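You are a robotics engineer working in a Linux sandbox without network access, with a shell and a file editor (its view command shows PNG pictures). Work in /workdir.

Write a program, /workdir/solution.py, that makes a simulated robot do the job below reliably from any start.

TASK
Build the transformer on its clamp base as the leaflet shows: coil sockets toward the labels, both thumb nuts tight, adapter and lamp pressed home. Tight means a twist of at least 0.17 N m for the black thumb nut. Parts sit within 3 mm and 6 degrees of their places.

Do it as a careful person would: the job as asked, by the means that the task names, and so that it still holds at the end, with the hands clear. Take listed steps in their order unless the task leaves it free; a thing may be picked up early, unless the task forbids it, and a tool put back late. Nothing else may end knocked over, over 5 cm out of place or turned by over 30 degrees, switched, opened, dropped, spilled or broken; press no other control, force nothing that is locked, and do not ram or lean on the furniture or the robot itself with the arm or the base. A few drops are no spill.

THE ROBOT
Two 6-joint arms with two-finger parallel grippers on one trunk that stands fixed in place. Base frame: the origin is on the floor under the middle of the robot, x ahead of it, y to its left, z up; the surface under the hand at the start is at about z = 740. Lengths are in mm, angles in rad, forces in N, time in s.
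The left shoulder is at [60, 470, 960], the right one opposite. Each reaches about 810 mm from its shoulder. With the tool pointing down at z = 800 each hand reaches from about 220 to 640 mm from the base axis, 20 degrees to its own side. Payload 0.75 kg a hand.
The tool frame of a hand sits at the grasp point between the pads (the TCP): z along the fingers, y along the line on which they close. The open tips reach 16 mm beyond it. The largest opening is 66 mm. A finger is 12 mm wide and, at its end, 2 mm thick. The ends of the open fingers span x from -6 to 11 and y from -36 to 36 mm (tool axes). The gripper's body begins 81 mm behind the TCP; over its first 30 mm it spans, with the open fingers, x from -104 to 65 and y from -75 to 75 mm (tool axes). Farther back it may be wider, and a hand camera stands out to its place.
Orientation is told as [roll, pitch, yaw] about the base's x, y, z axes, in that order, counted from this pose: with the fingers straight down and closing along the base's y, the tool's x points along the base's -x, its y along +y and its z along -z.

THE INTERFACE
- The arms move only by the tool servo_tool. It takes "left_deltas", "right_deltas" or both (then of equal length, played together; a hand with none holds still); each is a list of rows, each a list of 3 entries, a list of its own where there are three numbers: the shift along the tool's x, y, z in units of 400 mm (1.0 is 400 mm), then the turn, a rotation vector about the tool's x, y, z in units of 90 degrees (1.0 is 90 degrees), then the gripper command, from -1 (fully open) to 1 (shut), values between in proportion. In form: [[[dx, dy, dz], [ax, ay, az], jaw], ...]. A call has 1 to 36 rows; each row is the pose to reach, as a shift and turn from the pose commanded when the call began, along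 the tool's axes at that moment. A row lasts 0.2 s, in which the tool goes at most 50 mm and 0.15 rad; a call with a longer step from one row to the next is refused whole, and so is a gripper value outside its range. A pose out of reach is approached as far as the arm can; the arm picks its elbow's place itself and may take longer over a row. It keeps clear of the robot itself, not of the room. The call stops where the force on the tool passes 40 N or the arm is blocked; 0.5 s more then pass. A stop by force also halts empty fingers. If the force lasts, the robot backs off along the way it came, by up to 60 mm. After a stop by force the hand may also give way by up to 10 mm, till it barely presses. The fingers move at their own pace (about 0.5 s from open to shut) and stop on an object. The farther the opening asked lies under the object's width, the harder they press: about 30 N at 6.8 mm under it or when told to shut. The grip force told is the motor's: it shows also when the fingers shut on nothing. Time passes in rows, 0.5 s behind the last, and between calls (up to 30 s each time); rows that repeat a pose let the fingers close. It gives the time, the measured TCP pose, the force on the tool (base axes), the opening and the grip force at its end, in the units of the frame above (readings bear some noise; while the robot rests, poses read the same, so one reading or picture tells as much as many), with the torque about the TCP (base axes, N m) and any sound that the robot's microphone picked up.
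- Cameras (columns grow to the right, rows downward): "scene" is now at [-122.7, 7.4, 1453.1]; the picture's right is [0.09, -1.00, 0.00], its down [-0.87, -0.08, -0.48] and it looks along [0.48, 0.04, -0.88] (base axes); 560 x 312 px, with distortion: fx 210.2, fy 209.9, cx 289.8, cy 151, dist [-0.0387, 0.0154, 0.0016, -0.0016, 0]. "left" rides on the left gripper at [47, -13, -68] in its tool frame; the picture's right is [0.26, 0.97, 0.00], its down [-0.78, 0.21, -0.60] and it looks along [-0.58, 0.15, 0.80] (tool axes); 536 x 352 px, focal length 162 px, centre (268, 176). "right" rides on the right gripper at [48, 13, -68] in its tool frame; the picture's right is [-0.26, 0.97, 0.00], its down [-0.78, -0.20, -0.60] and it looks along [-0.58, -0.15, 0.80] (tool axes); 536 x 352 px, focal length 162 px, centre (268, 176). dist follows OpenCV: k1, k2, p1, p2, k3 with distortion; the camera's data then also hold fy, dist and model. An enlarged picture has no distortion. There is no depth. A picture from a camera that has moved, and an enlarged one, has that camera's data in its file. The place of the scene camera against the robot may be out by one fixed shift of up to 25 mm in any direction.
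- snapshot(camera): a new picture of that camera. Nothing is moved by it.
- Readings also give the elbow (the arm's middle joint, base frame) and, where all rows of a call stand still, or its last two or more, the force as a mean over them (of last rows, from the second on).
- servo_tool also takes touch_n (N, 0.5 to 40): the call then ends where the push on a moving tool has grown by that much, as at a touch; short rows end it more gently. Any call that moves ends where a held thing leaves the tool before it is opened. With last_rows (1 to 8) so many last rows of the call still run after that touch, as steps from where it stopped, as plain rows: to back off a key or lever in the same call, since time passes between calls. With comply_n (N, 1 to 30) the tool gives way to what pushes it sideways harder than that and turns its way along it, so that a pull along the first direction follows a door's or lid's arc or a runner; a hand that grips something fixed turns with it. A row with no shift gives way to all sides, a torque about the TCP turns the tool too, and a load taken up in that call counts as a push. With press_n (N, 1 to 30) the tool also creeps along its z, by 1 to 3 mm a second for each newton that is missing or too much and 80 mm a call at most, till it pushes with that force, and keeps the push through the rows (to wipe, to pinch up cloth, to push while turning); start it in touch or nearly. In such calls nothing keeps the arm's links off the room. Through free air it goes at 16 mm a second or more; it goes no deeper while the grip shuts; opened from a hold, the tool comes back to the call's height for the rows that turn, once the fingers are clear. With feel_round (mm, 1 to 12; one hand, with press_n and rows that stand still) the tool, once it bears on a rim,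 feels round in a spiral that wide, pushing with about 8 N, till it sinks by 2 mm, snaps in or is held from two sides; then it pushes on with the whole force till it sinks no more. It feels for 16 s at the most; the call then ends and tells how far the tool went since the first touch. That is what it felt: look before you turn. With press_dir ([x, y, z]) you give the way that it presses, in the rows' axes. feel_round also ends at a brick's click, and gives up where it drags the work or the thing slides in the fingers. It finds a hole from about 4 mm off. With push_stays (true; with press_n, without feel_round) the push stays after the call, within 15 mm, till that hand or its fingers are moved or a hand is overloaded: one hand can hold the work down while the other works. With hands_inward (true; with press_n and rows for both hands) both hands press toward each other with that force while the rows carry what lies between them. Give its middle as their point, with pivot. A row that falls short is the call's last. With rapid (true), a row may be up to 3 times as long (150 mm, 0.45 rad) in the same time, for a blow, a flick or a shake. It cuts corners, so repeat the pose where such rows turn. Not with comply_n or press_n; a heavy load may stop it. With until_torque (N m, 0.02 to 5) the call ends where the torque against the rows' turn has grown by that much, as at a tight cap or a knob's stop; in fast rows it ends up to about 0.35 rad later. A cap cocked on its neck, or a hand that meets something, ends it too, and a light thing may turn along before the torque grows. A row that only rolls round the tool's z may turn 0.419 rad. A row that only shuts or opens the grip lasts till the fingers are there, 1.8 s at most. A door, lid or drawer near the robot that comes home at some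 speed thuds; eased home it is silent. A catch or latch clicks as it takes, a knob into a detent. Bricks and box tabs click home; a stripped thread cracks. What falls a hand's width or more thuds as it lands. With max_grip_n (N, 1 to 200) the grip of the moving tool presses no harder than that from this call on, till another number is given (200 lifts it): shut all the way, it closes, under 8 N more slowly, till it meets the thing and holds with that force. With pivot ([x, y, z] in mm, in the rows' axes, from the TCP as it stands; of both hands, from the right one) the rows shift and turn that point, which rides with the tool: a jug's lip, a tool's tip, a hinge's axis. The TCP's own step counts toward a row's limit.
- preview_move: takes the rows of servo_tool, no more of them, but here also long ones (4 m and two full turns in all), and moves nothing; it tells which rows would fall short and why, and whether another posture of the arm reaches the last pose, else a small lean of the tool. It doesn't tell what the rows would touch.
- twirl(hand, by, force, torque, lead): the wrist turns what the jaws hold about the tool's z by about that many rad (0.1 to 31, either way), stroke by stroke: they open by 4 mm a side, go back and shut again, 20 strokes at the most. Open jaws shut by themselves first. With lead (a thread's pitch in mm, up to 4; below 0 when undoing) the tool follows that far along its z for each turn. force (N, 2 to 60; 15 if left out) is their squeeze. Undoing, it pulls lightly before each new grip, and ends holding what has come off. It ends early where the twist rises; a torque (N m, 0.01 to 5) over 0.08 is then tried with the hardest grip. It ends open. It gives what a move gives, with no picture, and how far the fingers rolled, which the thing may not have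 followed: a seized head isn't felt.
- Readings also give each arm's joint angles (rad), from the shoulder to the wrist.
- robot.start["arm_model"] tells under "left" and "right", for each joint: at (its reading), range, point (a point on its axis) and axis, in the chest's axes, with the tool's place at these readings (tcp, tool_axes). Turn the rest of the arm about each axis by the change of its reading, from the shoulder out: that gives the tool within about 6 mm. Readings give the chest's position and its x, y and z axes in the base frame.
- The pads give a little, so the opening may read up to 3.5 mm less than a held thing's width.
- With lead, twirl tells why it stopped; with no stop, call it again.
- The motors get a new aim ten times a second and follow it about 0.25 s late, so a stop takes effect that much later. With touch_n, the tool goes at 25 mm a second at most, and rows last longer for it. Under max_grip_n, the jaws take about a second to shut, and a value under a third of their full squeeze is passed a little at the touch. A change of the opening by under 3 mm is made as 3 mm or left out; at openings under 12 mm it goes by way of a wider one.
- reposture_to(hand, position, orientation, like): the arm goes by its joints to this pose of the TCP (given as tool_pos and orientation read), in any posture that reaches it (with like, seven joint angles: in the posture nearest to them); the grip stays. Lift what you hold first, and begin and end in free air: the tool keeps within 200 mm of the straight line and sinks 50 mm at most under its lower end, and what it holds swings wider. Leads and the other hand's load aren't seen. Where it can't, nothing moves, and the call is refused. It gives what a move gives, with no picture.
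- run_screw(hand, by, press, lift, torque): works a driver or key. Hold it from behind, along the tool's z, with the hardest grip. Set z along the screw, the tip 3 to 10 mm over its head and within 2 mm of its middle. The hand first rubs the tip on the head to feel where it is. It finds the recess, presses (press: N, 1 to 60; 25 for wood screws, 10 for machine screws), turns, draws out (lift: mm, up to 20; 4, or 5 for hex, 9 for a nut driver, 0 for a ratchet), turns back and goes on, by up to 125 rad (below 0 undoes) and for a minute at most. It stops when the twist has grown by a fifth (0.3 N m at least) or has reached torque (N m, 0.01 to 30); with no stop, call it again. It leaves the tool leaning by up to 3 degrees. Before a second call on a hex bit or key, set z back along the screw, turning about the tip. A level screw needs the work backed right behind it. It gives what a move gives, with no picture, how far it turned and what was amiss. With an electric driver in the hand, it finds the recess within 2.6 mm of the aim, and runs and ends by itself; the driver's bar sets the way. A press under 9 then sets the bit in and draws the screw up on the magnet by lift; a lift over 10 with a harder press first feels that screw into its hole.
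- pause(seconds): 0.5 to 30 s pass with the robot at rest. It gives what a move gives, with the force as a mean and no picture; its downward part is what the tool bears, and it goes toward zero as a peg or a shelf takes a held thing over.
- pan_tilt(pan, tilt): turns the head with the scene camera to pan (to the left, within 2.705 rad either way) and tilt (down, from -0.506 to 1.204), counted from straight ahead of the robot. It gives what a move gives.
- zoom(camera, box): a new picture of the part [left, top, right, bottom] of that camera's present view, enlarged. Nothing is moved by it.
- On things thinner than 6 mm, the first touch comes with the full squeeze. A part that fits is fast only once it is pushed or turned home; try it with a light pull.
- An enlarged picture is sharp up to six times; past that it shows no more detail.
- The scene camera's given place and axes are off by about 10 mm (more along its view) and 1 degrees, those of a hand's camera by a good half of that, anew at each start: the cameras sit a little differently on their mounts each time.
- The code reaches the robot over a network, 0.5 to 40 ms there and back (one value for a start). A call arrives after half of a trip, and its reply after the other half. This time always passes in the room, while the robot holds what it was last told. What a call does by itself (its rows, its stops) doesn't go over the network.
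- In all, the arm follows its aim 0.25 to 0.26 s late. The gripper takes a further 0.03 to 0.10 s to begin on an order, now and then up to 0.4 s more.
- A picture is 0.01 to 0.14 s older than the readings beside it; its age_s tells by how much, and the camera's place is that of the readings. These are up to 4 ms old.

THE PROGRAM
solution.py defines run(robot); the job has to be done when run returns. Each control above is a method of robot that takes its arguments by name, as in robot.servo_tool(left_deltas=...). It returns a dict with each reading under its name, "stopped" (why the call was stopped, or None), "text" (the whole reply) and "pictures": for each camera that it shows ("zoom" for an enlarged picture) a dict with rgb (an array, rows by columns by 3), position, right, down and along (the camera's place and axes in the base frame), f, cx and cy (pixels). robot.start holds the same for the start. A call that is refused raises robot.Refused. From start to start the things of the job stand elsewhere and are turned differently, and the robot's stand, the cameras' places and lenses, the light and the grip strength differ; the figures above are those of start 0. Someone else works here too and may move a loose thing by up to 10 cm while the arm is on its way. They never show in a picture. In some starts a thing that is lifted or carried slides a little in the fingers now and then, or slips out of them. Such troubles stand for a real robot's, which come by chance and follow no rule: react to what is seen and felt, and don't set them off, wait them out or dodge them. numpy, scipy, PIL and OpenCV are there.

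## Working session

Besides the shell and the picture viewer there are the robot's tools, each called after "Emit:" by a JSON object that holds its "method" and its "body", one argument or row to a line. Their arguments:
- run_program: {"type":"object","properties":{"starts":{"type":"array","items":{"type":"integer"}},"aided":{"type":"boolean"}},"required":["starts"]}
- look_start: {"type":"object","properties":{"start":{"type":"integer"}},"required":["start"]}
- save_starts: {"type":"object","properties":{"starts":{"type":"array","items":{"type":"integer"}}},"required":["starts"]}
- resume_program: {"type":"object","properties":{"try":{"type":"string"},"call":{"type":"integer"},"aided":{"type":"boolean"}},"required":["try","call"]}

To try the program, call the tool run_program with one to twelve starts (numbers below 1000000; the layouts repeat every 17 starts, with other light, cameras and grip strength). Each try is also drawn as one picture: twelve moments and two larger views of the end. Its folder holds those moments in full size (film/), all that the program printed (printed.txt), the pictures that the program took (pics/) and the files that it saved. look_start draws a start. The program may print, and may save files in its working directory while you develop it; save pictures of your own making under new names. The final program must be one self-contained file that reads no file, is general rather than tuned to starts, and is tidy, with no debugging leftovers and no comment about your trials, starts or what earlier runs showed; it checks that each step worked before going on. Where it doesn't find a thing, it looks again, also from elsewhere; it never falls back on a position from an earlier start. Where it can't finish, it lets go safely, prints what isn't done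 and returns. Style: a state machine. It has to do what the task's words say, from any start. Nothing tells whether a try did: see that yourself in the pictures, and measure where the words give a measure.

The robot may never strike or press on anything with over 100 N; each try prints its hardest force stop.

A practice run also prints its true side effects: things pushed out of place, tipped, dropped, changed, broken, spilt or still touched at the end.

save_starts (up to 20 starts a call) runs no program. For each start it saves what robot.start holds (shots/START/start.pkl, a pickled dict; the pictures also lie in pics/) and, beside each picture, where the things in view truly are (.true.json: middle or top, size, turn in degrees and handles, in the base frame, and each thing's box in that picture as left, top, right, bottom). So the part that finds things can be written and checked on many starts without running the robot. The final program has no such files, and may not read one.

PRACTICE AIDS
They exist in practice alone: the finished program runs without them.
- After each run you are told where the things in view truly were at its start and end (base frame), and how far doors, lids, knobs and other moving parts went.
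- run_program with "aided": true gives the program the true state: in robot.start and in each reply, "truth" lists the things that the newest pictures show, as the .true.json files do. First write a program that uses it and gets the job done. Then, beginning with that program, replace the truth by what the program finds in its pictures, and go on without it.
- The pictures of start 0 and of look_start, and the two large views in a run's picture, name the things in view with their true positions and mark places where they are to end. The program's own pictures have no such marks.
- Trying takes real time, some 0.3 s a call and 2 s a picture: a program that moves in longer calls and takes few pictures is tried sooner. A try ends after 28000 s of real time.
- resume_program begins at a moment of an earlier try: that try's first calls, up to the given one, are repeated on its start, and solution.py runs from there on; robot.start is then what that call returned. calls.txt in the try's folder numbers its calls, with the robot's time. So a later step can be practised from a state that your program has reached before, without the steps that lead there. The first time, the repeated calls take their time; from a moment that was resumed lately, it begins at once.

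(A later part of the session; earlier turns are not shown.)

```bash
cd /workdir && cat exp/e12.py dev/log.py tmp/tr.sh; cat tmp/tplan.py tmp/tdet.py tmp/lib.py
```

```text
RESUME = '023_start0/ck_0223'
def brief(r):
    t = r['text']; return ' | '.join(l for l in t.split('\n') if not l.startswith(('left_', 'right_', 'chest', 'head', 'clock')))[:400]
def nut(rb): return [(t['centre'], t['yaw'], t['tilt']) for t in rb.truth['black thumb nut'] if t['centre'][2] > 800], rb.truth['clamp base'][0]['centre'], rb.truth['clamp base'][0]['yaw']
def screw_pose(job, centre):
    arm = job.arm; out = unit((centre - arm.root.place[:3, 3]) * (1, 1, 0))
    for lean in np.arange(0, 16, 0.5) * DEG:
        z = np.sin(lean) * out - np.cos(lean) * UP; y = np.cross(UP, out)
        T = pose(centre - 13.4 * z, np.c_[np.cross(y, z), y, z])
        if arm.posture_for(T)[2] > 0.6: return T, lean
def nut_test(job):
    rb = RB; arm = job.arm; b = job.bench; h_ = arm.side; part = job.part
    for h in (9, 3):
        arm.slide(job.tool_at(h), 2, free=False, dwell=1); off = job.watch(); say(nut(rb))
    arm.set_jaw(36); arm.load = None
    part.put(b.base, shifted(job.step.seat, 5.5 * UP), spread((.3, .3, 1.5), 1))
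    arm.slide(shifted(arm.place, 20 * UP), 7)
    A = 2.0
    def target():
        T, lean = screw_pose(job, part.place[:3, 3]); return T @ pose(rotation=rot_z(-A)), lean
    T, lean = target(); say('lean', lean / DEG, arm.posture_for(T))
    b.go(arm, shifted(T, 20 * UP))
    for k in range(12):
        for j in range(4):
            part.doubt(spread((0, 0, .5), 0)); b.base.doubt(spread((.3, .3, 0), (0, 0, .2)))
            b.measure(job.camera, [b.base, part]); T, _ = target(); off = change_between(T, arm.place); say('off', dq(off), 'nut', part.local[:3, 3].round(1), nut(rb))
            if norm(off[:2]) < 0.8 and abs(off[2]) < 1.2: break
            arm.slide(T, 5, dwell=1)
        arm.squeeze(21.5); r = arm.reply; say('grip', r[h_ + '_gripper_width'], r[h_ + '_finger_force'], r[h_ + '_wrist_torque'], r[h_ + '_ft_force'])
        try:
            for a in (0, A):
                arm.roll(a); r = arm.reply; say('  rolled', r[h_ + '_gripper_width'], r[h_ + '_finger_force'], r[h_ + '_wrist_torque'], r[h_ + '_ft_force'])
        except Setback as e: say(e)
        b.measure(job.camera, [b.base]); say('  off', dq(change_between(target()[0], arm.place))[:3], nut(rb))
        arm.squeeze(34); arm.roll(-A); say('  back', arm.reply[h_ + '_wrist_torque'])
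        if part.local[2, 3] < 122: break
    arm.roll(-0.5)
    for tq in (0.15, 0.3):
        arm.squeeze(0); r = arm.reply; say('grip', r[h_ + '_gripper_width'], r[h_ + '_finger_force'], r[h_ + '_wrist_torque'], r[h_ + '_ft_force'])
        for k in range(8):
            arm.roll(arm.posture[5] + 0.1, 0.05); r = arm.reply; say('  rolled', arm.posture[5].round(3), r[h_ + '_gripper_width'], r[h_ + '_wrist_torque'], r[h_ + '_ft_force'], brief(r))
            if k % 3 == 1: b.measure(job.camera, [b.base]); say(nut(rb))
        arm.squeeze(34); arm.roll(-0.5)
    job.transfer.width = 30
    job.release()
    return job.choose
def plug_test(job):
    rb = RB; arm = job.arm; b = job.bench
    for h in (10, 5, 0, -4, -8, -12):
        arm.slide(job.tool_at(h), 2, free=False, dwell=1); off = job.watch(); say(h, brief(arm.reply), [t['centre'] for n in ('coax adapter', 'white lamp module') for t in rb.truth.get(n, [])])
    return job.release
def run(robot):
    rb = begin(robot)
    try:
        if RESUME:
            job = restore(glob.glob('/workdir/runs/' + RESUME + '*')[0]); state = getattr(job, job.state)
        else:
            job = Job(rb); state = job.start
        n = 0
        while state and n < 6 and rb.calls < 900:
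            job.state = state.__name__; say('==', job.state, f'({time.time() - rb.t0:.0f})')
            if job.state in ('choose', 'align', 'insert'): checkpoint(job, job.state)
            try:
                if job.state == 'insert' and job.part.kind is NUT: state = nut_test(job)
                elif job.state == 'insert' and job.part.kind in (LAMP, ADAPTER): state = plug_test(job)
                else: state = state()
            except Setback as e:
                say('SETBACK', e); print(e); state = job.recover; n += 1
    finally:
        rb.save()


# ---- dev only ----
import pickle, time, os, traceback, sys, glob
np.set_printoptions(precision=2, suppress=True, linewidth=200)
KIND_NAMES = {id(v): k for k, v in list(globals().items()) if isinstance(v, Kind)}
class Log:
    def __init__(s, robot):
        s.r = robot; s.start = robot.start; s.Refused = robot.Refused; s.log = [('start', {}, s.slim(robot.start), 0)]; s.tag = None
        s.truth = {}; s.clock = 0; s.take(robot.start); s.offset = 0; s.out = open('trace.txt', 'w'); s.t0 = time.time()
    def take(s, r):
        s.clock = r.get('clock', s.clock)
        if r.get('truth'):
            s.last_truth = r['truth']
            for n in {t['name'] for t in r['truth']}: s.truth[n] = [t for t in r['truth'] if t['name'] == n]
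    def slim(s, r):
        r = dict(r); r['pictures'] = {c: {k: v for k, v in p.items() if k != 'rgb'} for c, p in r.get('pictures', {}).items()}; return r
    def __getattr__(s, n):
        if n in ('last_truth',): raise AttributeError(n)
        def f(**k):
            t = time.time(); r = getattr(s.r, n)(**k); s.log.append((n, dict(k, tag=s.tag), s.slim(r), time.time() - t)); s.take(r); return r
        return f
    @property
    def calls(s): return len(s.log) - 1 + s.offset
    def save(s): pickle.dump(s.log, open('log.pkl', 'wb')); s.out.flush()
RB = None
def say(*a):
    print(f'[{RB.calls} {RB.clock:.0f}s]', *a, file=RB.out, flush=True)
def checkpoint(obj, name):
    class P(pickle.Pickler):
        def persistent_id(self, o):
            if o is RB: return 'robot'
            if isinstance(o, Kind): return 'g:' + KIND_NAMES[id(o)]
            if isinstance(o, type) and globals().get(o.__name__) is o: return 'g:' + o.__name__
            if isinstance(o, (View, Space)): return 'none'
    P(open(f'ck_{RB.calls:04d}_{name}.pkl', 'wb'), 2).dump(obj)
def restore(path):
    class U(pickle.Unpickler):
        def persistent_load(self, i): return RB if i == 'robot' else None if i == 'none' else globals()[i[2:]]
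    RB.offset = int(os.path.basename(path).split('_')[1]); return U(open(path, 'rb')).load()
def pq(T): return np.r_[T[:3, 3], turn_of(T) / DEG].round(1)
def dq(c): return np.r_[c[:3], c[3:] / DEG].round(1)
def overlay(view, fits, name):
    im = np.clip(view.rgb, 0, 255).astype(np.uint8)[..., ::-1]
    k = 1.5 if im.shape[1] < 700 else 1
    im = cv2.resize(cv2.LUT(im, (255 * (np.arange(256) / 255) ** .8).astype(np.uint8)), None, fx=k, fy=k, interpolation=cv2.INTER_CUBIC)
    for f in fits:
        if not hasattr(f, 'edge'): continue
        for p, w in zip(view.project(apply(f.T, f.edge.local)), f.weight):
            x, y = ((p + .5) * k - .5).round().astype(int)
            cv2.rectangle(im, (x, y), (x + 1, y + 1), (0, 255, 0) if w > .5 else (255, 0, 255), -1)
    cv2.putText(im, name, (4, 14), 0, 0.5, (0, 255, 255), 1)
    os.makedirs('fits', exist_ok=True); cv2.imwrite(f'fits/{name}.jpg', im, [cv2.IMWRITE_JPEG_QUALITY, 88])
_Fit_init, _fit = Fit.__init__, Bench.fit
def _init(s, *a, **k):
    global LAST_FIT
    _Fit_init(s, *a, **k); LAST_FIT = s
def _traced(s, camera, view, node, *a, **k):
    r = _fit(s, camera, view, node, *a, **k); f = LAST_FIT
    if not hasattr(view, 'fits'): view.fits = []; view.name = f'{RB.calls:04d}_{camera.name}'
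    bl = [(next((KIND_NAMES[id(k)] for k in globals().values() if isinstance(k, Kind) and k.shape is sh), None) or ('HAND_BODY' if sh is HAND_BODY else 'LIMB' if sh is LIMB else 2 * float(sh.corners[0, 1] * -1 - .33)), T, m) for sh, T, m in f.blockers]
    if hasattr(node, 'kind') and view.size[0] < 700:
        os.makedirs('fits', exist_ok=True); pickle.dump(dict(call=RB.calls - RB.offset, cam=camera.name, gain=camera.gain, kind=KIND_NAMES[id(node.kind)], T=f.expected, cov=f.covariance, blockers=bl, found=f.T, support=f.support, held=isinstance(node.parent, Node) and not isinstance(node.parent, Thing)), open(f'fits/{view.name}_{len(view.fits)}.pkl', 'wb'))
    view.fits.append(f); overlay(view, view.fits, view.name)
    c = change_between(f.expected, f.T); R = node.place[:3, :3]
    say(f'   fit {camera.name[0]} {getattr(node, "name", "fingers")}', 'ok' if r else 'NO', f'n{f.count:.0f} s{f.support:.2f} v{f.visible:.2f} m{f.surprise:.0f}', dq(np.r_[R @ c[:3], R @ c[3:]]))
    return r
Fit.__init__, Bench.fit = _init, _traced
def begin(robot):
    global RB
    RB = Log(robot); return RB
#!/bin/bash
# usage: tr.sh run [from-call] [all]
f=$(ls -d /workdir/runs/$1* | head -1)/trace.txt
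awk -v n=${2:-0} '{c=substr($1,2)+0} c>=n' $f | { if [ -z "$3" ]; then grep -v ' fit .* ok '; else cat; fi; } | sed 's/  */ /g; s/\[ /[/g; s/-0\. /0 /g; s/\. / /g' | cut -c1-${W:-150}
import time,json,pickle,sys
for f in 'a_geom b_parts c_vision d_belief e_arm f_plan'.split(): exec(compile(open(f'/workdir/src/{f}.py').read(),f,'exec'))
np.set_printoptions(precision=2,suppress=True,linewidth=200)
class Step:
    def __init__(s,part,base,off,depth): s.part,s.depth=part,depth; s.goal=base.place@pose(off)
    def grudges(s,g,a): return 0
    def awkwardness(s,T):
        if s.part.kind is NUT: lean=np.arccos(np.clip(-T[:,2,2],-1,1))/DEG; return np.where(lean<16,lean/5,np.inf)
        return np.zeros(len(T))
NAMES={'horseshoe core':CORE,'iron yoke':YOKE,'clamp bar':BAR,'blue coil':BLUE_COIL,'red coil':RED_COIL,'black thumb nut':NUT,'coax adapter':ADAPTER,'white lamp module':LAMP,'clamp base':BASE,'transformer kit board':BOARD,'transformer leaflet':LEAFLET}
def layout(s,flip=1):
    st=pickle.load(open(f'shots/{s}/start.pkl','rb')); rb=type('R',(),dict(start=st)); B=Belief(); arms=[Arm(rb,h,B) for h in('left','right')]
    th=[]
    for t in json.load(open(f'shots/{s}/pics/000_scene.true.json'))['things']:
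        if t['name'] not in NAMES: continue
        k=NAMES[t['name']]; x=Thing(B,t['name'],k); R=rot_z(t['yaw']*DEG)@(rot_x(flip*90*DEG) if t['tilt']>45 else LEVEL)
        x.local=pose(t['centre']-R@k.shape.middle,R); th.append(x)
        if k is BOARD: x.local[2,3]=749
        if k is BASE: x.local[2,3]=749
    G=Ground([t for t in th if t.kind is BOARD])
    for t in th:
        if t.kind not in (BOARD,BASE,LEAFLET) and not (t.kind is ADAPTER and t.local[2,2]>.9): t.local=G.settle(t.kind,t.local)[0]
    return arms,th
if __name__=='__main__':
  for s in map(int,sys.argv[2:]):
    arms,th=layout(s,int(sys.argv[1])); get=lambda k:[t for t in th if t.kind is k]; base=get(BASE)[0]; nuts=sorted(get(NUT),key=lambda t:-t.place[1,3])
    steps=[Step(get(CORE)[0],base,(0,0,47),19),Step(get(BLUE_COIL)[0],base,(-35,0,54),50),Step(get(RED_COIL)[0],base,(35,0,54),50),Step(get(YOKE)[0],base,(0,0,92),0),Step(get(BAR)[0],base,(0,0,108),25),Step(nuts[0],base,(-82,0,121),15),Step(nuts[1],base,(82,0,121),15),Step(get(ADAPTER)[0],base,(-35,-36.5,65.5),15),Step(get(LAMP)[0],base,(35,-36.5,65.5),15)]
    out=[];t0=time.time()
    for st in steps:
        txt=st.part.name.split()[-1][:4]+':'
        for k in range(4):
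            sp=Space([t for t in th if t is not st.part]); tr=plan_transfer(sp,arms,st)
            if tr is None: txt+='FAIL'; break
            A=st.part.place@tr.grasp; st.part.local=tr.rest if tr.rest is not None else st.goal@pose(rotation=tr.twin); Z=st.part.place@tr.grasp
            f=lambda T:'%d%s'%(np.arccos(min(1,-T[2,2]))/DEG,'^' if T[2,0]>.05 else 'v' if T[2,0]<-.05 else '')
            txt+=tr.arm.side[0].upper()+f(A)+'>'+f(Z)+' '
            if tr.rest is None: break
        st.part.local=st.goal; out.append(txt)
    print(s,round(time.time()-t0),'s',' '.join(out),flush=True)
exec(open('/workdir/tmp/pan.py').read())
KINDS=[('transformer kit board',BOARD),('transformer leaflet',LEAFLET),('clamp base',BASE),('red coil',RED_COIL),('blue coil',BLUE_COIL),('clamp bar',BAR),('horseshoe core',CORE),('iron yoke',YOKE),('white lamp module',LAMP),('coax adapter',ADAPTER),('black thumb nut',NUT),('black thumb nut',NUT)]
FLOOR=spread(0.2,0.2)
def detect(k):
    v,truth=pano(k); B=Belief(); cam=Node(B,None,v.told,spread(12,1.2)); known=[]; fits=[]; out=[]
    for name,kind in KINDS:
        t0=time.time(); th=Thing(B,name,kind); eye=cam.place
        bl=[(o.shape,inv(eye)@o.place,1.0) for o in known if o.kind is not BOARD]
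        S=Search(v,eye,kind,Ground([o for o in known if o.kind is not LEAFLET]),bl)
        fav=[(known[0].place@s,spread((2,2,.3),(.5,.5,2))) for s in STORAGE.get(kind,[])]
        r=S.best(B.link(None,cam)[2] if kind is BOARD else spread(.5,.05),fav)
        if r[1] is None: out.append((name,0,None,0)); continue
        th.put(None,r[1],r[2]); T,H,C=B.link(cam,th); f=Fit(v,kind.shape,T,C,bl); B.correct(H,f.information,f.pull,FLOOR)
        if kind is BASE and th.place[:3,1]@known[0].place[:3,1]<0: known[0].flip(rot_z(np.pi))
        known.append(th); fits.append(f); out.append((name,r[0],th,f.support))
    base=known[2].place; tb=[t for t in truth if t['name']=='transformer kit board'] or [t for t in json.load(open(f'shots/{k}/pics/000_scene.true.json'))['things'] if t['name']=='transformer kit board']
    E=pose(np.r_[tb[0]['centre'][:2],749],rot_z(-90*DEG)); b=known[0].place
    if b[1,0]>0: b=b@pose(rotation=rot_z(np.pi))
    E=E@inv(b); txt=''
    tt=json.load(open(f'shots/{k}/pics/000_scene.true.json'))['things']
    for name,rate,th,sup in out:
        c=[t for t in tt if t['name']==name]; txt+=f' {name.split()[-1][:3]} {rate:.1f}'
        if th and c:
            T=E@th.place; m=apply(T,th.shape.middle); t=min(c,key=lambda t:norm(m-t['centre'])); d=norm(m-t['centre'])
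            tilt=np.arccos(T[2,2])/DEG
            txt+=f'/{d:.0f}'+(f'!t{tilt:.0f}:{t["tilt"]}' if abs(tilt-t['tilt'])>4 and th.kind is not YOKE else '')
    print(k,txt,flush=True)
    pickle.dump([(th.name,E@th.place) for th in known],open(f'tmp/found{k}.pkl','wb'))
    return v,fits
if __name__=='__main__':
    ims=[]
    for k in map(int,sys.argv[1:]):
        t0=time.time(); v,fits=detect(k); ims.append(draw(v,fits,1.0)[:620,150:1400])
    print(time.time()-t0); sheet(ims,'tmp/a.png',1,1.0)
import sys,time,pickle,glob,json; sys.path.insert(0,'/workdir')
for f in sorted(glob.glob('/workdir/src/*.py')): exec(compile(open(f).read(),f,'exec'))
from tools import *
np.set_printoptions(precision=2,suppress=True,linewidth=200)
def load(run): return pickle.load(open(glob.glob(f'/workdir/runs/{run}*/log.pkl')[0],'rb'))
def told(r,h): return pose(np.array(r[h+'_tool_pos'])-SHOULDERS[h],Rotation.from_euler('xyz',r[h+'_orientation']).as_matrix()@TOOL_DOWN)
def qread(r,h):
    m=-1 if h=='left' else 1
    return np.delete(r[h+'_joint angles'],2)*(m,1,1,m,1,m)
```

View /workdir/start0/pics/000_scene.png

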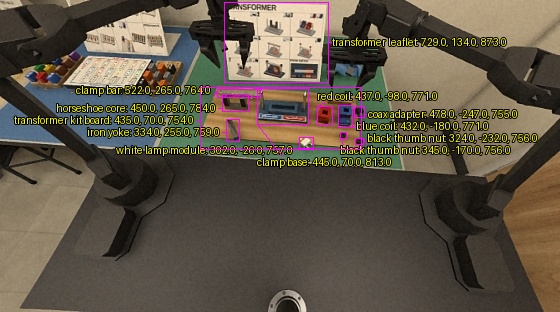

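```bash
cd /workdir && ls runs | tail -30 && du -sh runs && df -h /workdir | tail -1 && ls runs/028* && W=170 tmp/tr.sh 028 | tail -90
```

```text
012_start21
012_start22
012_start23
012_start24
012_start25
012_start26
013_start27
013_start28
013_start29
013_start30
013_start31
013_start32
013_start33
014_start23
014_start28
015_start28
016_start2
017_start2
018_start2
018_start28
019_start28
020_start0
021_start0
022_start0
023_start0
024_start0
025_start0
026_start0
027_start0
028_start0
703M	runs
/dev/vda        252G  2.2G   80G   3% /
calls.txt
ck_0223_choose.pkl
ck_0238_align.pkl
ck_0250_insert.pkl
ck_0259_choose.pkl
ck_0281_choose.pkl
ck_0296_align.pkl
ck_0308_insert.pkl
ck_0423_choose.pkl
ck_0438_align.pkl
ck_0450_insert.pkl
ck_0592_choose.pkl
ck_0613_choose.pkl
ck_0629_align.pkl
ck_0642_insert.pkl
ck_0663_choose.pkl
ck_0678_align.pkl
ck_0690_insert.pkl
ck_0711_choose.pkl
film
film.png
fits
log.pkl
pics
printed.txt
solution.py
trace.txt
[613 675s] == choose (375)
[613 675s] adapter left grasp [0 11.2 8.1 85.5 85.5 -57.1] rest False
[613 675s] == approach (375)
[618 689s] == grasp (384)
[622 692s] off [12.9 0.3 -32.3 -0.2 0.1 0 ]
[624 694s] off [5.8 0.5 -14.2 -0.2 -0.2 -0.1]
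[626 695s] off [2.8 0.9 -1.3 -0.2 0.3 0 ]
[627 697s] width 32.9 34 30.1
[629 699s] in hand [2.9 0.3 -1 0.3 1.1 -0.1]
[629 699s] == align (392)
[633 709s] fit s adapter NO n7 s0.67 v0.06 m0 [-0.2 0.3 -0.1 0 0 0 ]
[633 709s] fit s blue coil NO n7 s0.38 v0.05 m0 [0 0.3 0 -0.1 0 0 ]
[633 709s] off seat [-0.6 1.1 32.5 -1 -0.5 0.6] sd [0.3 0.41 0.25] F [-0.7, 4.9, 3.8]
[636 710s] fit s adapter NO n6 s0.57 v0.05 m0 [-0.1 0.2 0 0 0 0 ]
[636 710s] off seat [-0.9 -0.2 22.7 1.6 0.4 0.8] sd [0.24 0.39 0.24] F [1.1, -1.1, 4.3]
[639 712s] fit s adapter NO n7 s0.69 v0.06 m0 [-0.1 0.2 -0.1 0 -0.1 0 ]
[639 712s] off seat [1.5 -0.4 21.2 -0.7 0.3 -0.1] sd [0.23 0.37 0.24] F [1.8, -8.9, -7.7]
[642 713s] fit s adapter NO n6 s0.67 v0.05 m0 [0 0.1 0 0 0 0 ]
[642 713s] off seat [-1.7 -0.3 16.4 -1.4 0.1 -0.3] sd [0.22 0.37 0.24] F [-0.4, 2.0, 4.7]
[642 713s] == insert (409)
[645 715s] fit s adapter NO n6 s0.70 v0.05 m0 [-0.1 0 0 0 0 0 ]
[645 715s] off seat [0.3 -0.9 11.4 -0.2 -0.1 -0.1] sd [0.22 0.39 0.24] F [-6.8, 10.6, 7.6]
[645 715s] 10 left joints allow a turn about the tool's z of: [5.585, -0.349] [[408.0, 105.0, 827.0], [301.0, -26.0, 757.0]]
[648 716s] fit s adapter NO n7 s0.74 v0.06 m0 [0 0 0 0 0 -0.]
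[648 716s] off seat [0.2 -1 9.2 0.2 -0.4 0.2] sd [0.21 0.39 0.24] F [-7.2, 10.1, 10.2]
[648 716s] 5 left joints allow a turn about the tool's z of: [5.585, -0.349] [[408.0, 105.0, 825.0], [301.0, -26.0, 757.0]]
[651 718s] fit s adapter NO n6 s0.69 v0.06 m0 [0.2 -0.1 0.1 0 0.1 0.1]
[651 718s] off seat [0.3 -1.3 4.9 0.9 -0.3 -0.3] sd [0.21 0.38 0.23] F [-7.7, 9.8, 10.9]
[651 718s] 0 left joints allow a turn about the tool's z of: [5.585, -0.349] [[408.0, 104.0, 821.0], [301.0, -26.0, 757.0]]
[654 719s] fit s adapter NO n6 s0.51 v0.07 m0 [0.1 -0.2 0 0 0 0 ]
[654 719s] off seat [0.3 -0.9 3.5 0.5 -0.4 0.1] sd [0.21 0.38 0.23] F [-13.5, 13.0, 13.9]
[654 719s] -4 left joints allow a turn about the tool's z of: [5.585, -0.349] [[409.0, 104.0, 819.0], [301.0, -26.0, 757.0]]
[657 721s] fit s adapter NO n4 s0.41 v0.05 m0 [0 -0.2 0 0 0 0 ]
[657 721s] off seat [0.5 -0.5 2.7 0.3 -0.4 0.2] sd [0.21 0.37 0.23] F [-13.4, 17.6, 19.0]
[657 721s] -8 left joints allow a turn about the tool's z of: [5.585, -0.349] [[409.0, 103.0, 819.0], [301.0, -26.0, 757.0]]
[660 722s] fit s adapter NO n8 s0.75 v0.07 m0 [0 0 0 0 0 -0.]
[660 722s] off seat [0.7 0.1 -0.9 0.9 -0.1 0 ] sd [0.21 0.54 0.29] F [-13.2, 15.2, 18.2]
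[660 722s] -12 left joints allow a turn about the tool's z of: [5.585, -0.349] | heard: snap [[409.0, 103.0, 815.0], [301.0, -26.0, 757.0]]
[660 722s] == release (429)
[663 726s] seated [0.7 0.3 0 0.6 -0.3 -0.5]
[663 726s] == choose (432)
[663 726s] lamp left grasp [0 10.2 2.2 90.7 -90.7 52.4] rest False
[663 726s] == approach (432)
[667 736s] == grasp (438)
[671 740s] off [-16.3 0.3 -30.9 -0.2 0.3 0.2]
[673 741s] off [-7.3 1.2 -15.4 -0.3 0.2 0 ]
[675 742s] off [0.4 -0.1 -0.5 -0.2 0.2 0 ]
[676 744s] width 32.9 34 30.2
[678 746s] in hand [0.2 0.1 -0.1 -0.2 1 0 ]
[678 746s] == align (447)
[681 752s] fit s lamp NO n0 s0.00 v0.00 m0 [0 0 0 0 0 0.]
[681 752s] fit s red coil NO n0 s0.00 v0.00 m0 [0 0 0 0 0 0.]
[681 752s] off seat [-2.1 -1.8 32.6 0.9 -0.2 0.2] sd [0.4 0.35 0.49] F [-0.3, -0.1, 3.7]
[684 753s] fit s lamp NO n0 s0.00 v0.00 m0 [0 0 0 0 0 0.]
[684 753s] fit s red coil NO n0 s0.00 v0.00 m0 [0 0 0 0 0 0.]
[684 753s] off seat [0.4 0.2 23.9 -0.1 0 0.1] sd [0.3 0.29 0.41] F [-2.4, 3.8, 3.4]
[687 754s] fit s lamp NO n0 s0.00 v0.00 m0 [0 0 0 0 0 0.]
[687 754s] fit s red coil NO n0 s0.00 v0.00 m0 [0 0 0 0 0 0.]
[687 754s] off seat [-0.4 -0.1 19.8 0 -0.2 0.1] sd [0.26 0.27 0.38] F [0.7, -2.9, 3.9]
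[690 755s] fit s lamp NO n0 s0.00 v0.00 m0 [0 0 0 0 0 0.]
[690 755s] fit s red coil NO n0 s0.00 v0.00 m0 [0 0 0 0 0 0.]
[690 755s] off seat [0.3 0.1 16.5 0.1 -0.3 -0.1] sd [0.24 0.26 0.33] F [-3.6, 10.6, 4.9]
[690 755s] == insert (460)
[693 757s] fit s lamp NO n0 s0.00 v0.00 m0 [0 0 0 0 0 0.]
[693 757s] fit s red coil NO n0 s0.00 v0.00 m0 [0 0 0 0 0 0.]
[693 757s] off seat [0.1 0.2 12 -0.1 0.1 -0.1] sd [0.22 0.25 0.32] F [-2.0, 9.6, 5.4]
[693 757s] 10 left joints allow a turn about the tool's z of: [2.094, -4.014] [[409.0, 103.0, 815.0], [409.0, 34.0, 829.0]]
[696 759s] fit s lamp NO n0 s0.00 v0.00 m0 [0 0 0 0 0 0.]
[696 759s] fit s red coil NO n0 s0.00 v0.00 m0 [0 0 0 0 0 0.]
[696 759s] off seat [0.4 0.5 10.2 0.4 -0.4 0 ] sd [0.22 0.25 0.32] F [-3.1, 9.7, 7.8]
[696 759s] 5 left joints allow a turn about the tool's z of: [2.094, -4.014] [[409.0, 103.0, 815.0], [410.0, 33.0, 827.0]]
[699 760s] fit s lamp NO n0 s0.00 v0.00 m0 [0 0 0 0 0 0.]
[699 760s] fit s red coil NO n0 s0.00 v0.00 m0 [0 0 0 0 0 0.]
[699 760s] off seat [0.4 0.5 6.4 0.6 -0.4 0 ] sd [0.21 0.24 0.31] F [-5.6, 11.4, 9.4]
[699 760s] 0 left joints allow a turn about the tool's z of: [2.094, -4.014] [[409.0, 103.0, 815.0], [410.0, 33.0, 823.0]]
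[702 762s] fit s lamp NO n0 s0.00 v0.00 m0 [0 0 0 0 0 0.]
[702 762s] fit s red coil NO n0 s0.00 v0.00 m0 [0 0 0 0 0 0.]
[702 762s] off seat [0.5 0.5 6.1 0.7 -0.7 0 ] sd [0.21 0.24 0.31] F [-10.0, 15.0, 15.0]
[702 762s] -4 left joints allow a turn about the tool's z of: [2.094, -3.84] [[409.0, 103.0, 815.0], [410.0, 33.0, 823.0]]
[705 763s] fit s lamp NO n0 s0.00 v0.00 m0 [0 0 0 0 0 0.]
[705 763s] fit s red coil NO n0 s0.00 v0.00 m0 [0 0 0 0 0 0.]
[705 763s] off seat [0.7 0.5 6 0.6 -0.6 0.2] sd [0.21 0.24 0.31] F [-12.7, 18.6, 17.8]
[705 763s] -8 left joints allow a turn about the tool's z of: [2.094, -3.84] [[409.0, 103.0, 815.0], [410.0, 32.0, 823.0]]
[708 765s] fit s lamp NO n0 s0.00 v0.00 m0 [0 0 0 0 0 0.]
[708 765s] fit s red coil NO n0 s0.00 v0.00 m0 [0 0 0 0 0 0.]
[708 765s] off seat [0.8 0.8 5.9 0.1 -0.5 0.2] sd [0.21 0.24 0.3 ] F [-14.4, 19.0, 20.4]
[708 765s] -12 left joints allow a turn about the tool's z of: [2.094, -3.84] [[409.0, 103.0, 815.0], [410.0, 32.0, 823.0]]
[708 765s] == release (480)
[711 768s] seated [1.2 0.6 1.6 0 1.5 0.4]
[711 768s] == choose (483)
```

View /workdir/runs/028_start0/film.png

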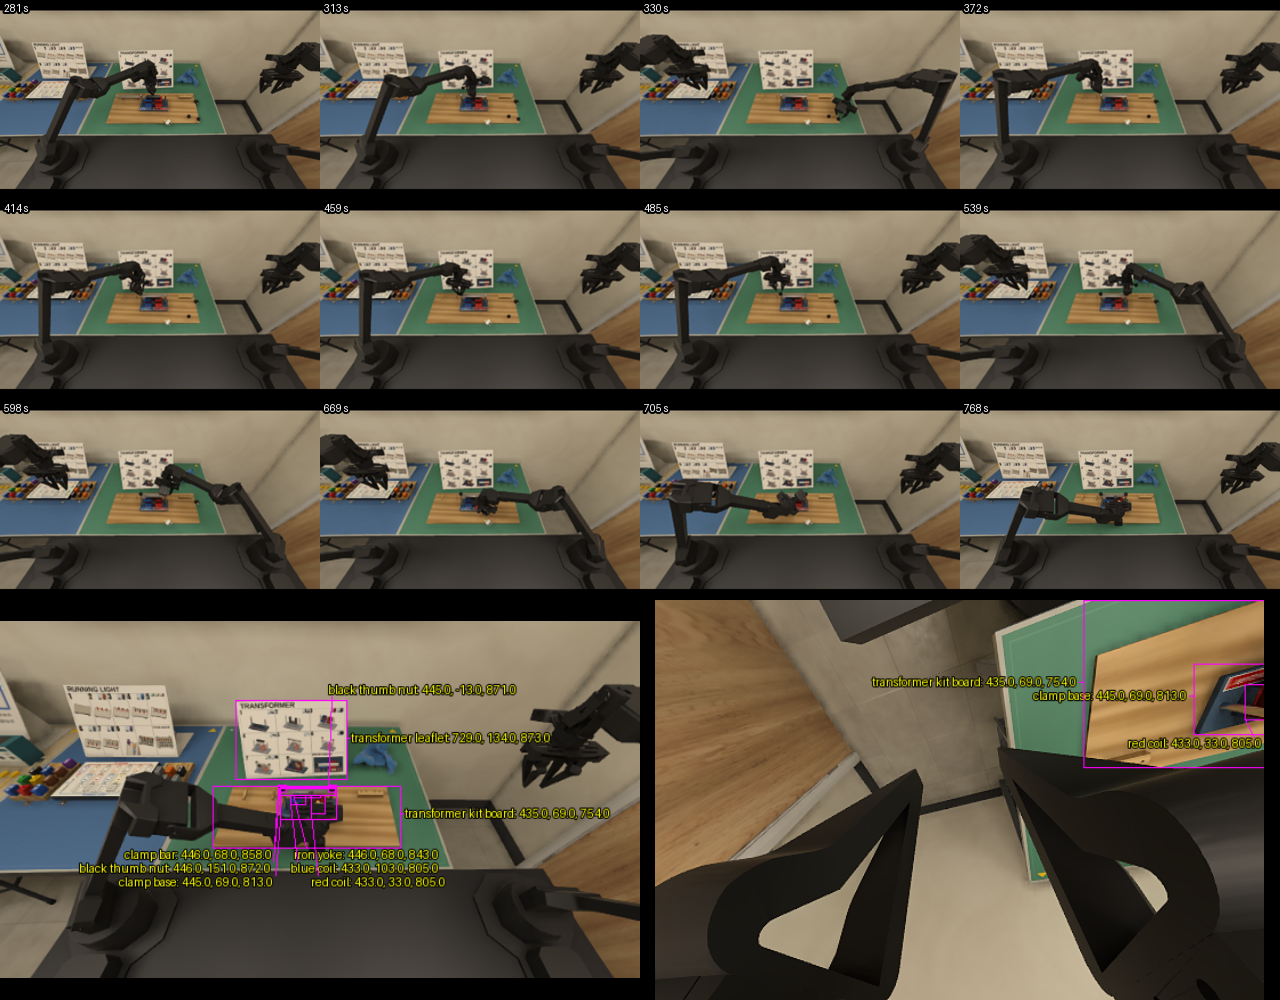

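```bash
cd /workdir && W=190 tmp/tr.sh 028 395 | head -48; ls runs/028*/film; ls pics | head; cat runs/028*/printed.txt | tail
```

```text
[395 460s] rolled -0.288 22.6 [-0.01, -0.09, 0.06] [1.6, -0.8, 5.8] left joints allow a turn about the tool's z of: [3.316, -2.618]
[396 460s] ([([445.0, 152.0, 872.0], -143.0, 0)], [445.0, 70.0, 813.0], -90.0)
[397 461s] rolled -0.185 22.6 [-0.12, -0.25, 0.07] [-3.6, 2.2, 4.1] left joints allow a turn about the tool's z of: [3.142, -2.793]
[398 462s] rolled -0.085 22.6 [0.05, -0.04, 0.08] [-2.7, 1.7, 4.0] left joints allow a turn about the tool's z of: [3.142, -2.967]
[399 463s] rolled 0.015 22.5 [-0.04, -0.23, 0.09] [-3.1, 3.4, 2.5] left joints allow a turn about the tool's z of: [2.967, -2.967]
[400 463s] ([([445.0, 152.0, 872.0], -160.0, 0)], [445.0, 70.0, 813.0], -90.0)
[401 465s] rolled 0.115 22.5 [-0.01, 0.0, 0.09] [1.0, -1.1, 4.6] left joints allow a turn about the tool's z of: [2.793, -3.142]
[402 466s] rolled 0.215 22.3 [-0.18, -0.14, 0.07] [-3.3, 2.9, 2.4] left joints allow a turn about the tool's z of: [2.793, -3.142]
[403 467s] rolled 0.315 22.3 [0.02, -0.04, 0.12] [-1.4, 1.6, 2.5] left joints allow a turn about the tool's z of: [2.618, -3.316]
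[404 467s] ([([445.0, 152.0, 872.0], -175.0, 0)], [445.0, 70.0, 813.0], -90.0)
[407 470s] grip 22.6 29.9 [-0.26, -0.28, -0.05] [-8.3, 6.9, -0.6]
[408 471s] rolled -0.397 22.6 [-0.13, -0.24, 0.04] [-4.4, 4.0, 2.1] left joints allow a turn about the tool's z of: [3.316, -2.618]
[409 473s] rolled -0.297 22.6 [-0.2, -0.18, 0.08] [-3.2, 3.4, 2.9] left joints allow a turn about the tool's z of: [3.316, -2.618]
[410 473s] ([([445.0, 153.0, 872.0], 172.0, 0)], [445.0, 71.0, 813.0], -90.0)
[411 474s] rolled -0.197 22.6 [-0.15, -0.25, 0.07] [-3.6, 2.8, 3.2] left joints allow a turn about the tool's z of: [3.142, -2.793]
[412 475s] rolled -0.096 22.6 [-0.07, -0.21, 0.08] [-2.4, 2.3, 3.4] left joints allow a turn about the tool's z of: [3.142, -2.967]
[413 476s] rolled 0.002 22.5 [-0.13, -0.25, 0.07] [-6.5, 6.7, 0.7] left joints allow a turn about the tool's z of: [2.967, -2.967]
[414 476s] ([([445.0, 153.0, 872.0], 156.0, 0)], [445.0, 71.0, 813.0], -90.0)
[415 477s] rolled 0.102 22.5 [0.14, -0.09, 0.05] [-3.0, 2.2, 3.0] left joints allow a turn about the tool's z of: [2.967, -3.142]
[416 478s] rolled 0.2 22.3 [-0.2, -0.28, 0.01] [-6.8, 4.8, 0.3] left joints allow a turn about the tool's z of: [2.793, -3.142]
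[417 479s] rolled 0.297 22.3 [-0.14, -0.21, 0.05] [-5.4, 4.9, 1.3] left joints allow a turn about the tool's z of: [2.618, -3.316]
[418 479s] ([([445.0, 153.0, 872.0], 140.0, 0)], [445.0, 71.0, 813.0], -90.0)
[423 485s] seated [0.2 0.1 0.1 0.1 0.3 0.1]
[423 485s] == choose (185)
[423 485s] thumb nut right grasp [4.5 0 11.4 0 -172.5 0 ] rest False
[423 485s] == approach (185)
[427 494s] == grasp (190)
[431 497s] off [4 0.5 -35.3 0 0.2 -0.5]
[433 498s] off [1.9 0.5 -16 0.1 0 0 ]
[435 500s] off [0.7 0.8 0.1 0 0.1 -0.5]
[436 501s] width 22.3 24.4 29.8
[438 503s] in hand [1.1 -0.3 0.5 -0.2 0.1 0 ]
[438 503s] == align (196)
[441 508s] fit s thumb nut NO n0 s0.00 v0.00 m0 [0 0 0 0 0 0.]
[441 508s] off seat [-1.5 0.8 28.6 -0.2 0 0.4] sd [0.66 0.66 0.6 ] F [-6.8, -7.9, 0.9]
[444 510s] fit s thumb nut NO n0 s0.00 v0.00 m0 [0 0 0 0 0 0.]
[444 510s] off seat [0.5 0 23.8 0 0.3 -0.1] sd [0.63 0.63 0.55] F [20.5, 21.8, 2.0]
[447 511s] fit s thumb nut NO n0 s0.00 v0.00 m0 [0 0 0 0 0 0.]
[447 511s] off seat [-1.3 1.3 20.2 0.2 0.5 0 ] sd [0.63 0.62 0.53] F [-14.6, -15.9, -1.9]
[450 512s] fit s thumb nut NO n0 s0.00 v0.00 m0 [0 0 0 0 0 0.]
[450 512s] off seat [0.8 -1.2 14.9 -0.2 0 0 ] sd [0.61 0.62 0.53] F [20.2, 22.4, 0.7]
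[450 512s] == insert (207)
[453 514s] fit s thumb nut NO n0 s0.00 v0.00 m0 [0 0 0 0 0 0.]
[453 514s] off seat [0.6 0 7.7 0 -0.1 0.1] sd [0.59 0.61 0.52] F [4.0, 5.8, 5.5]
[453 514s] ([([445.0, 153.0, 872.0], 140.0, 0), ([445.0, -12.0, 880.0], -21.0, 1)], [445.0, 71.0, 813.0], -90.0)
[456 516s] fit s thumb nut NO n0 s0.00 v0.00 m0 [0 0 0 0 0 0.]
[456 516s] off seat [0 0.1 4.3 -0.2 -0.3 0.1] sd [0.58 0.62 0.52] F [4.6, 6.1, 10.5]
[456 516s] ([([445.0, 153.0, 872.0], 140.0, 0), ([445.0, -11.0, 877.0], -21.0, 0)], [445.0, 71.0, 813.0], -90.0)
00_281s.png
01_313s.png
02_330s.png
03_372s.png
04_414s.png
05_459s.png
06_485s.png
07_539s.png
08_598s.png
09_669s.png
10_705s.png
11_768s.png
```

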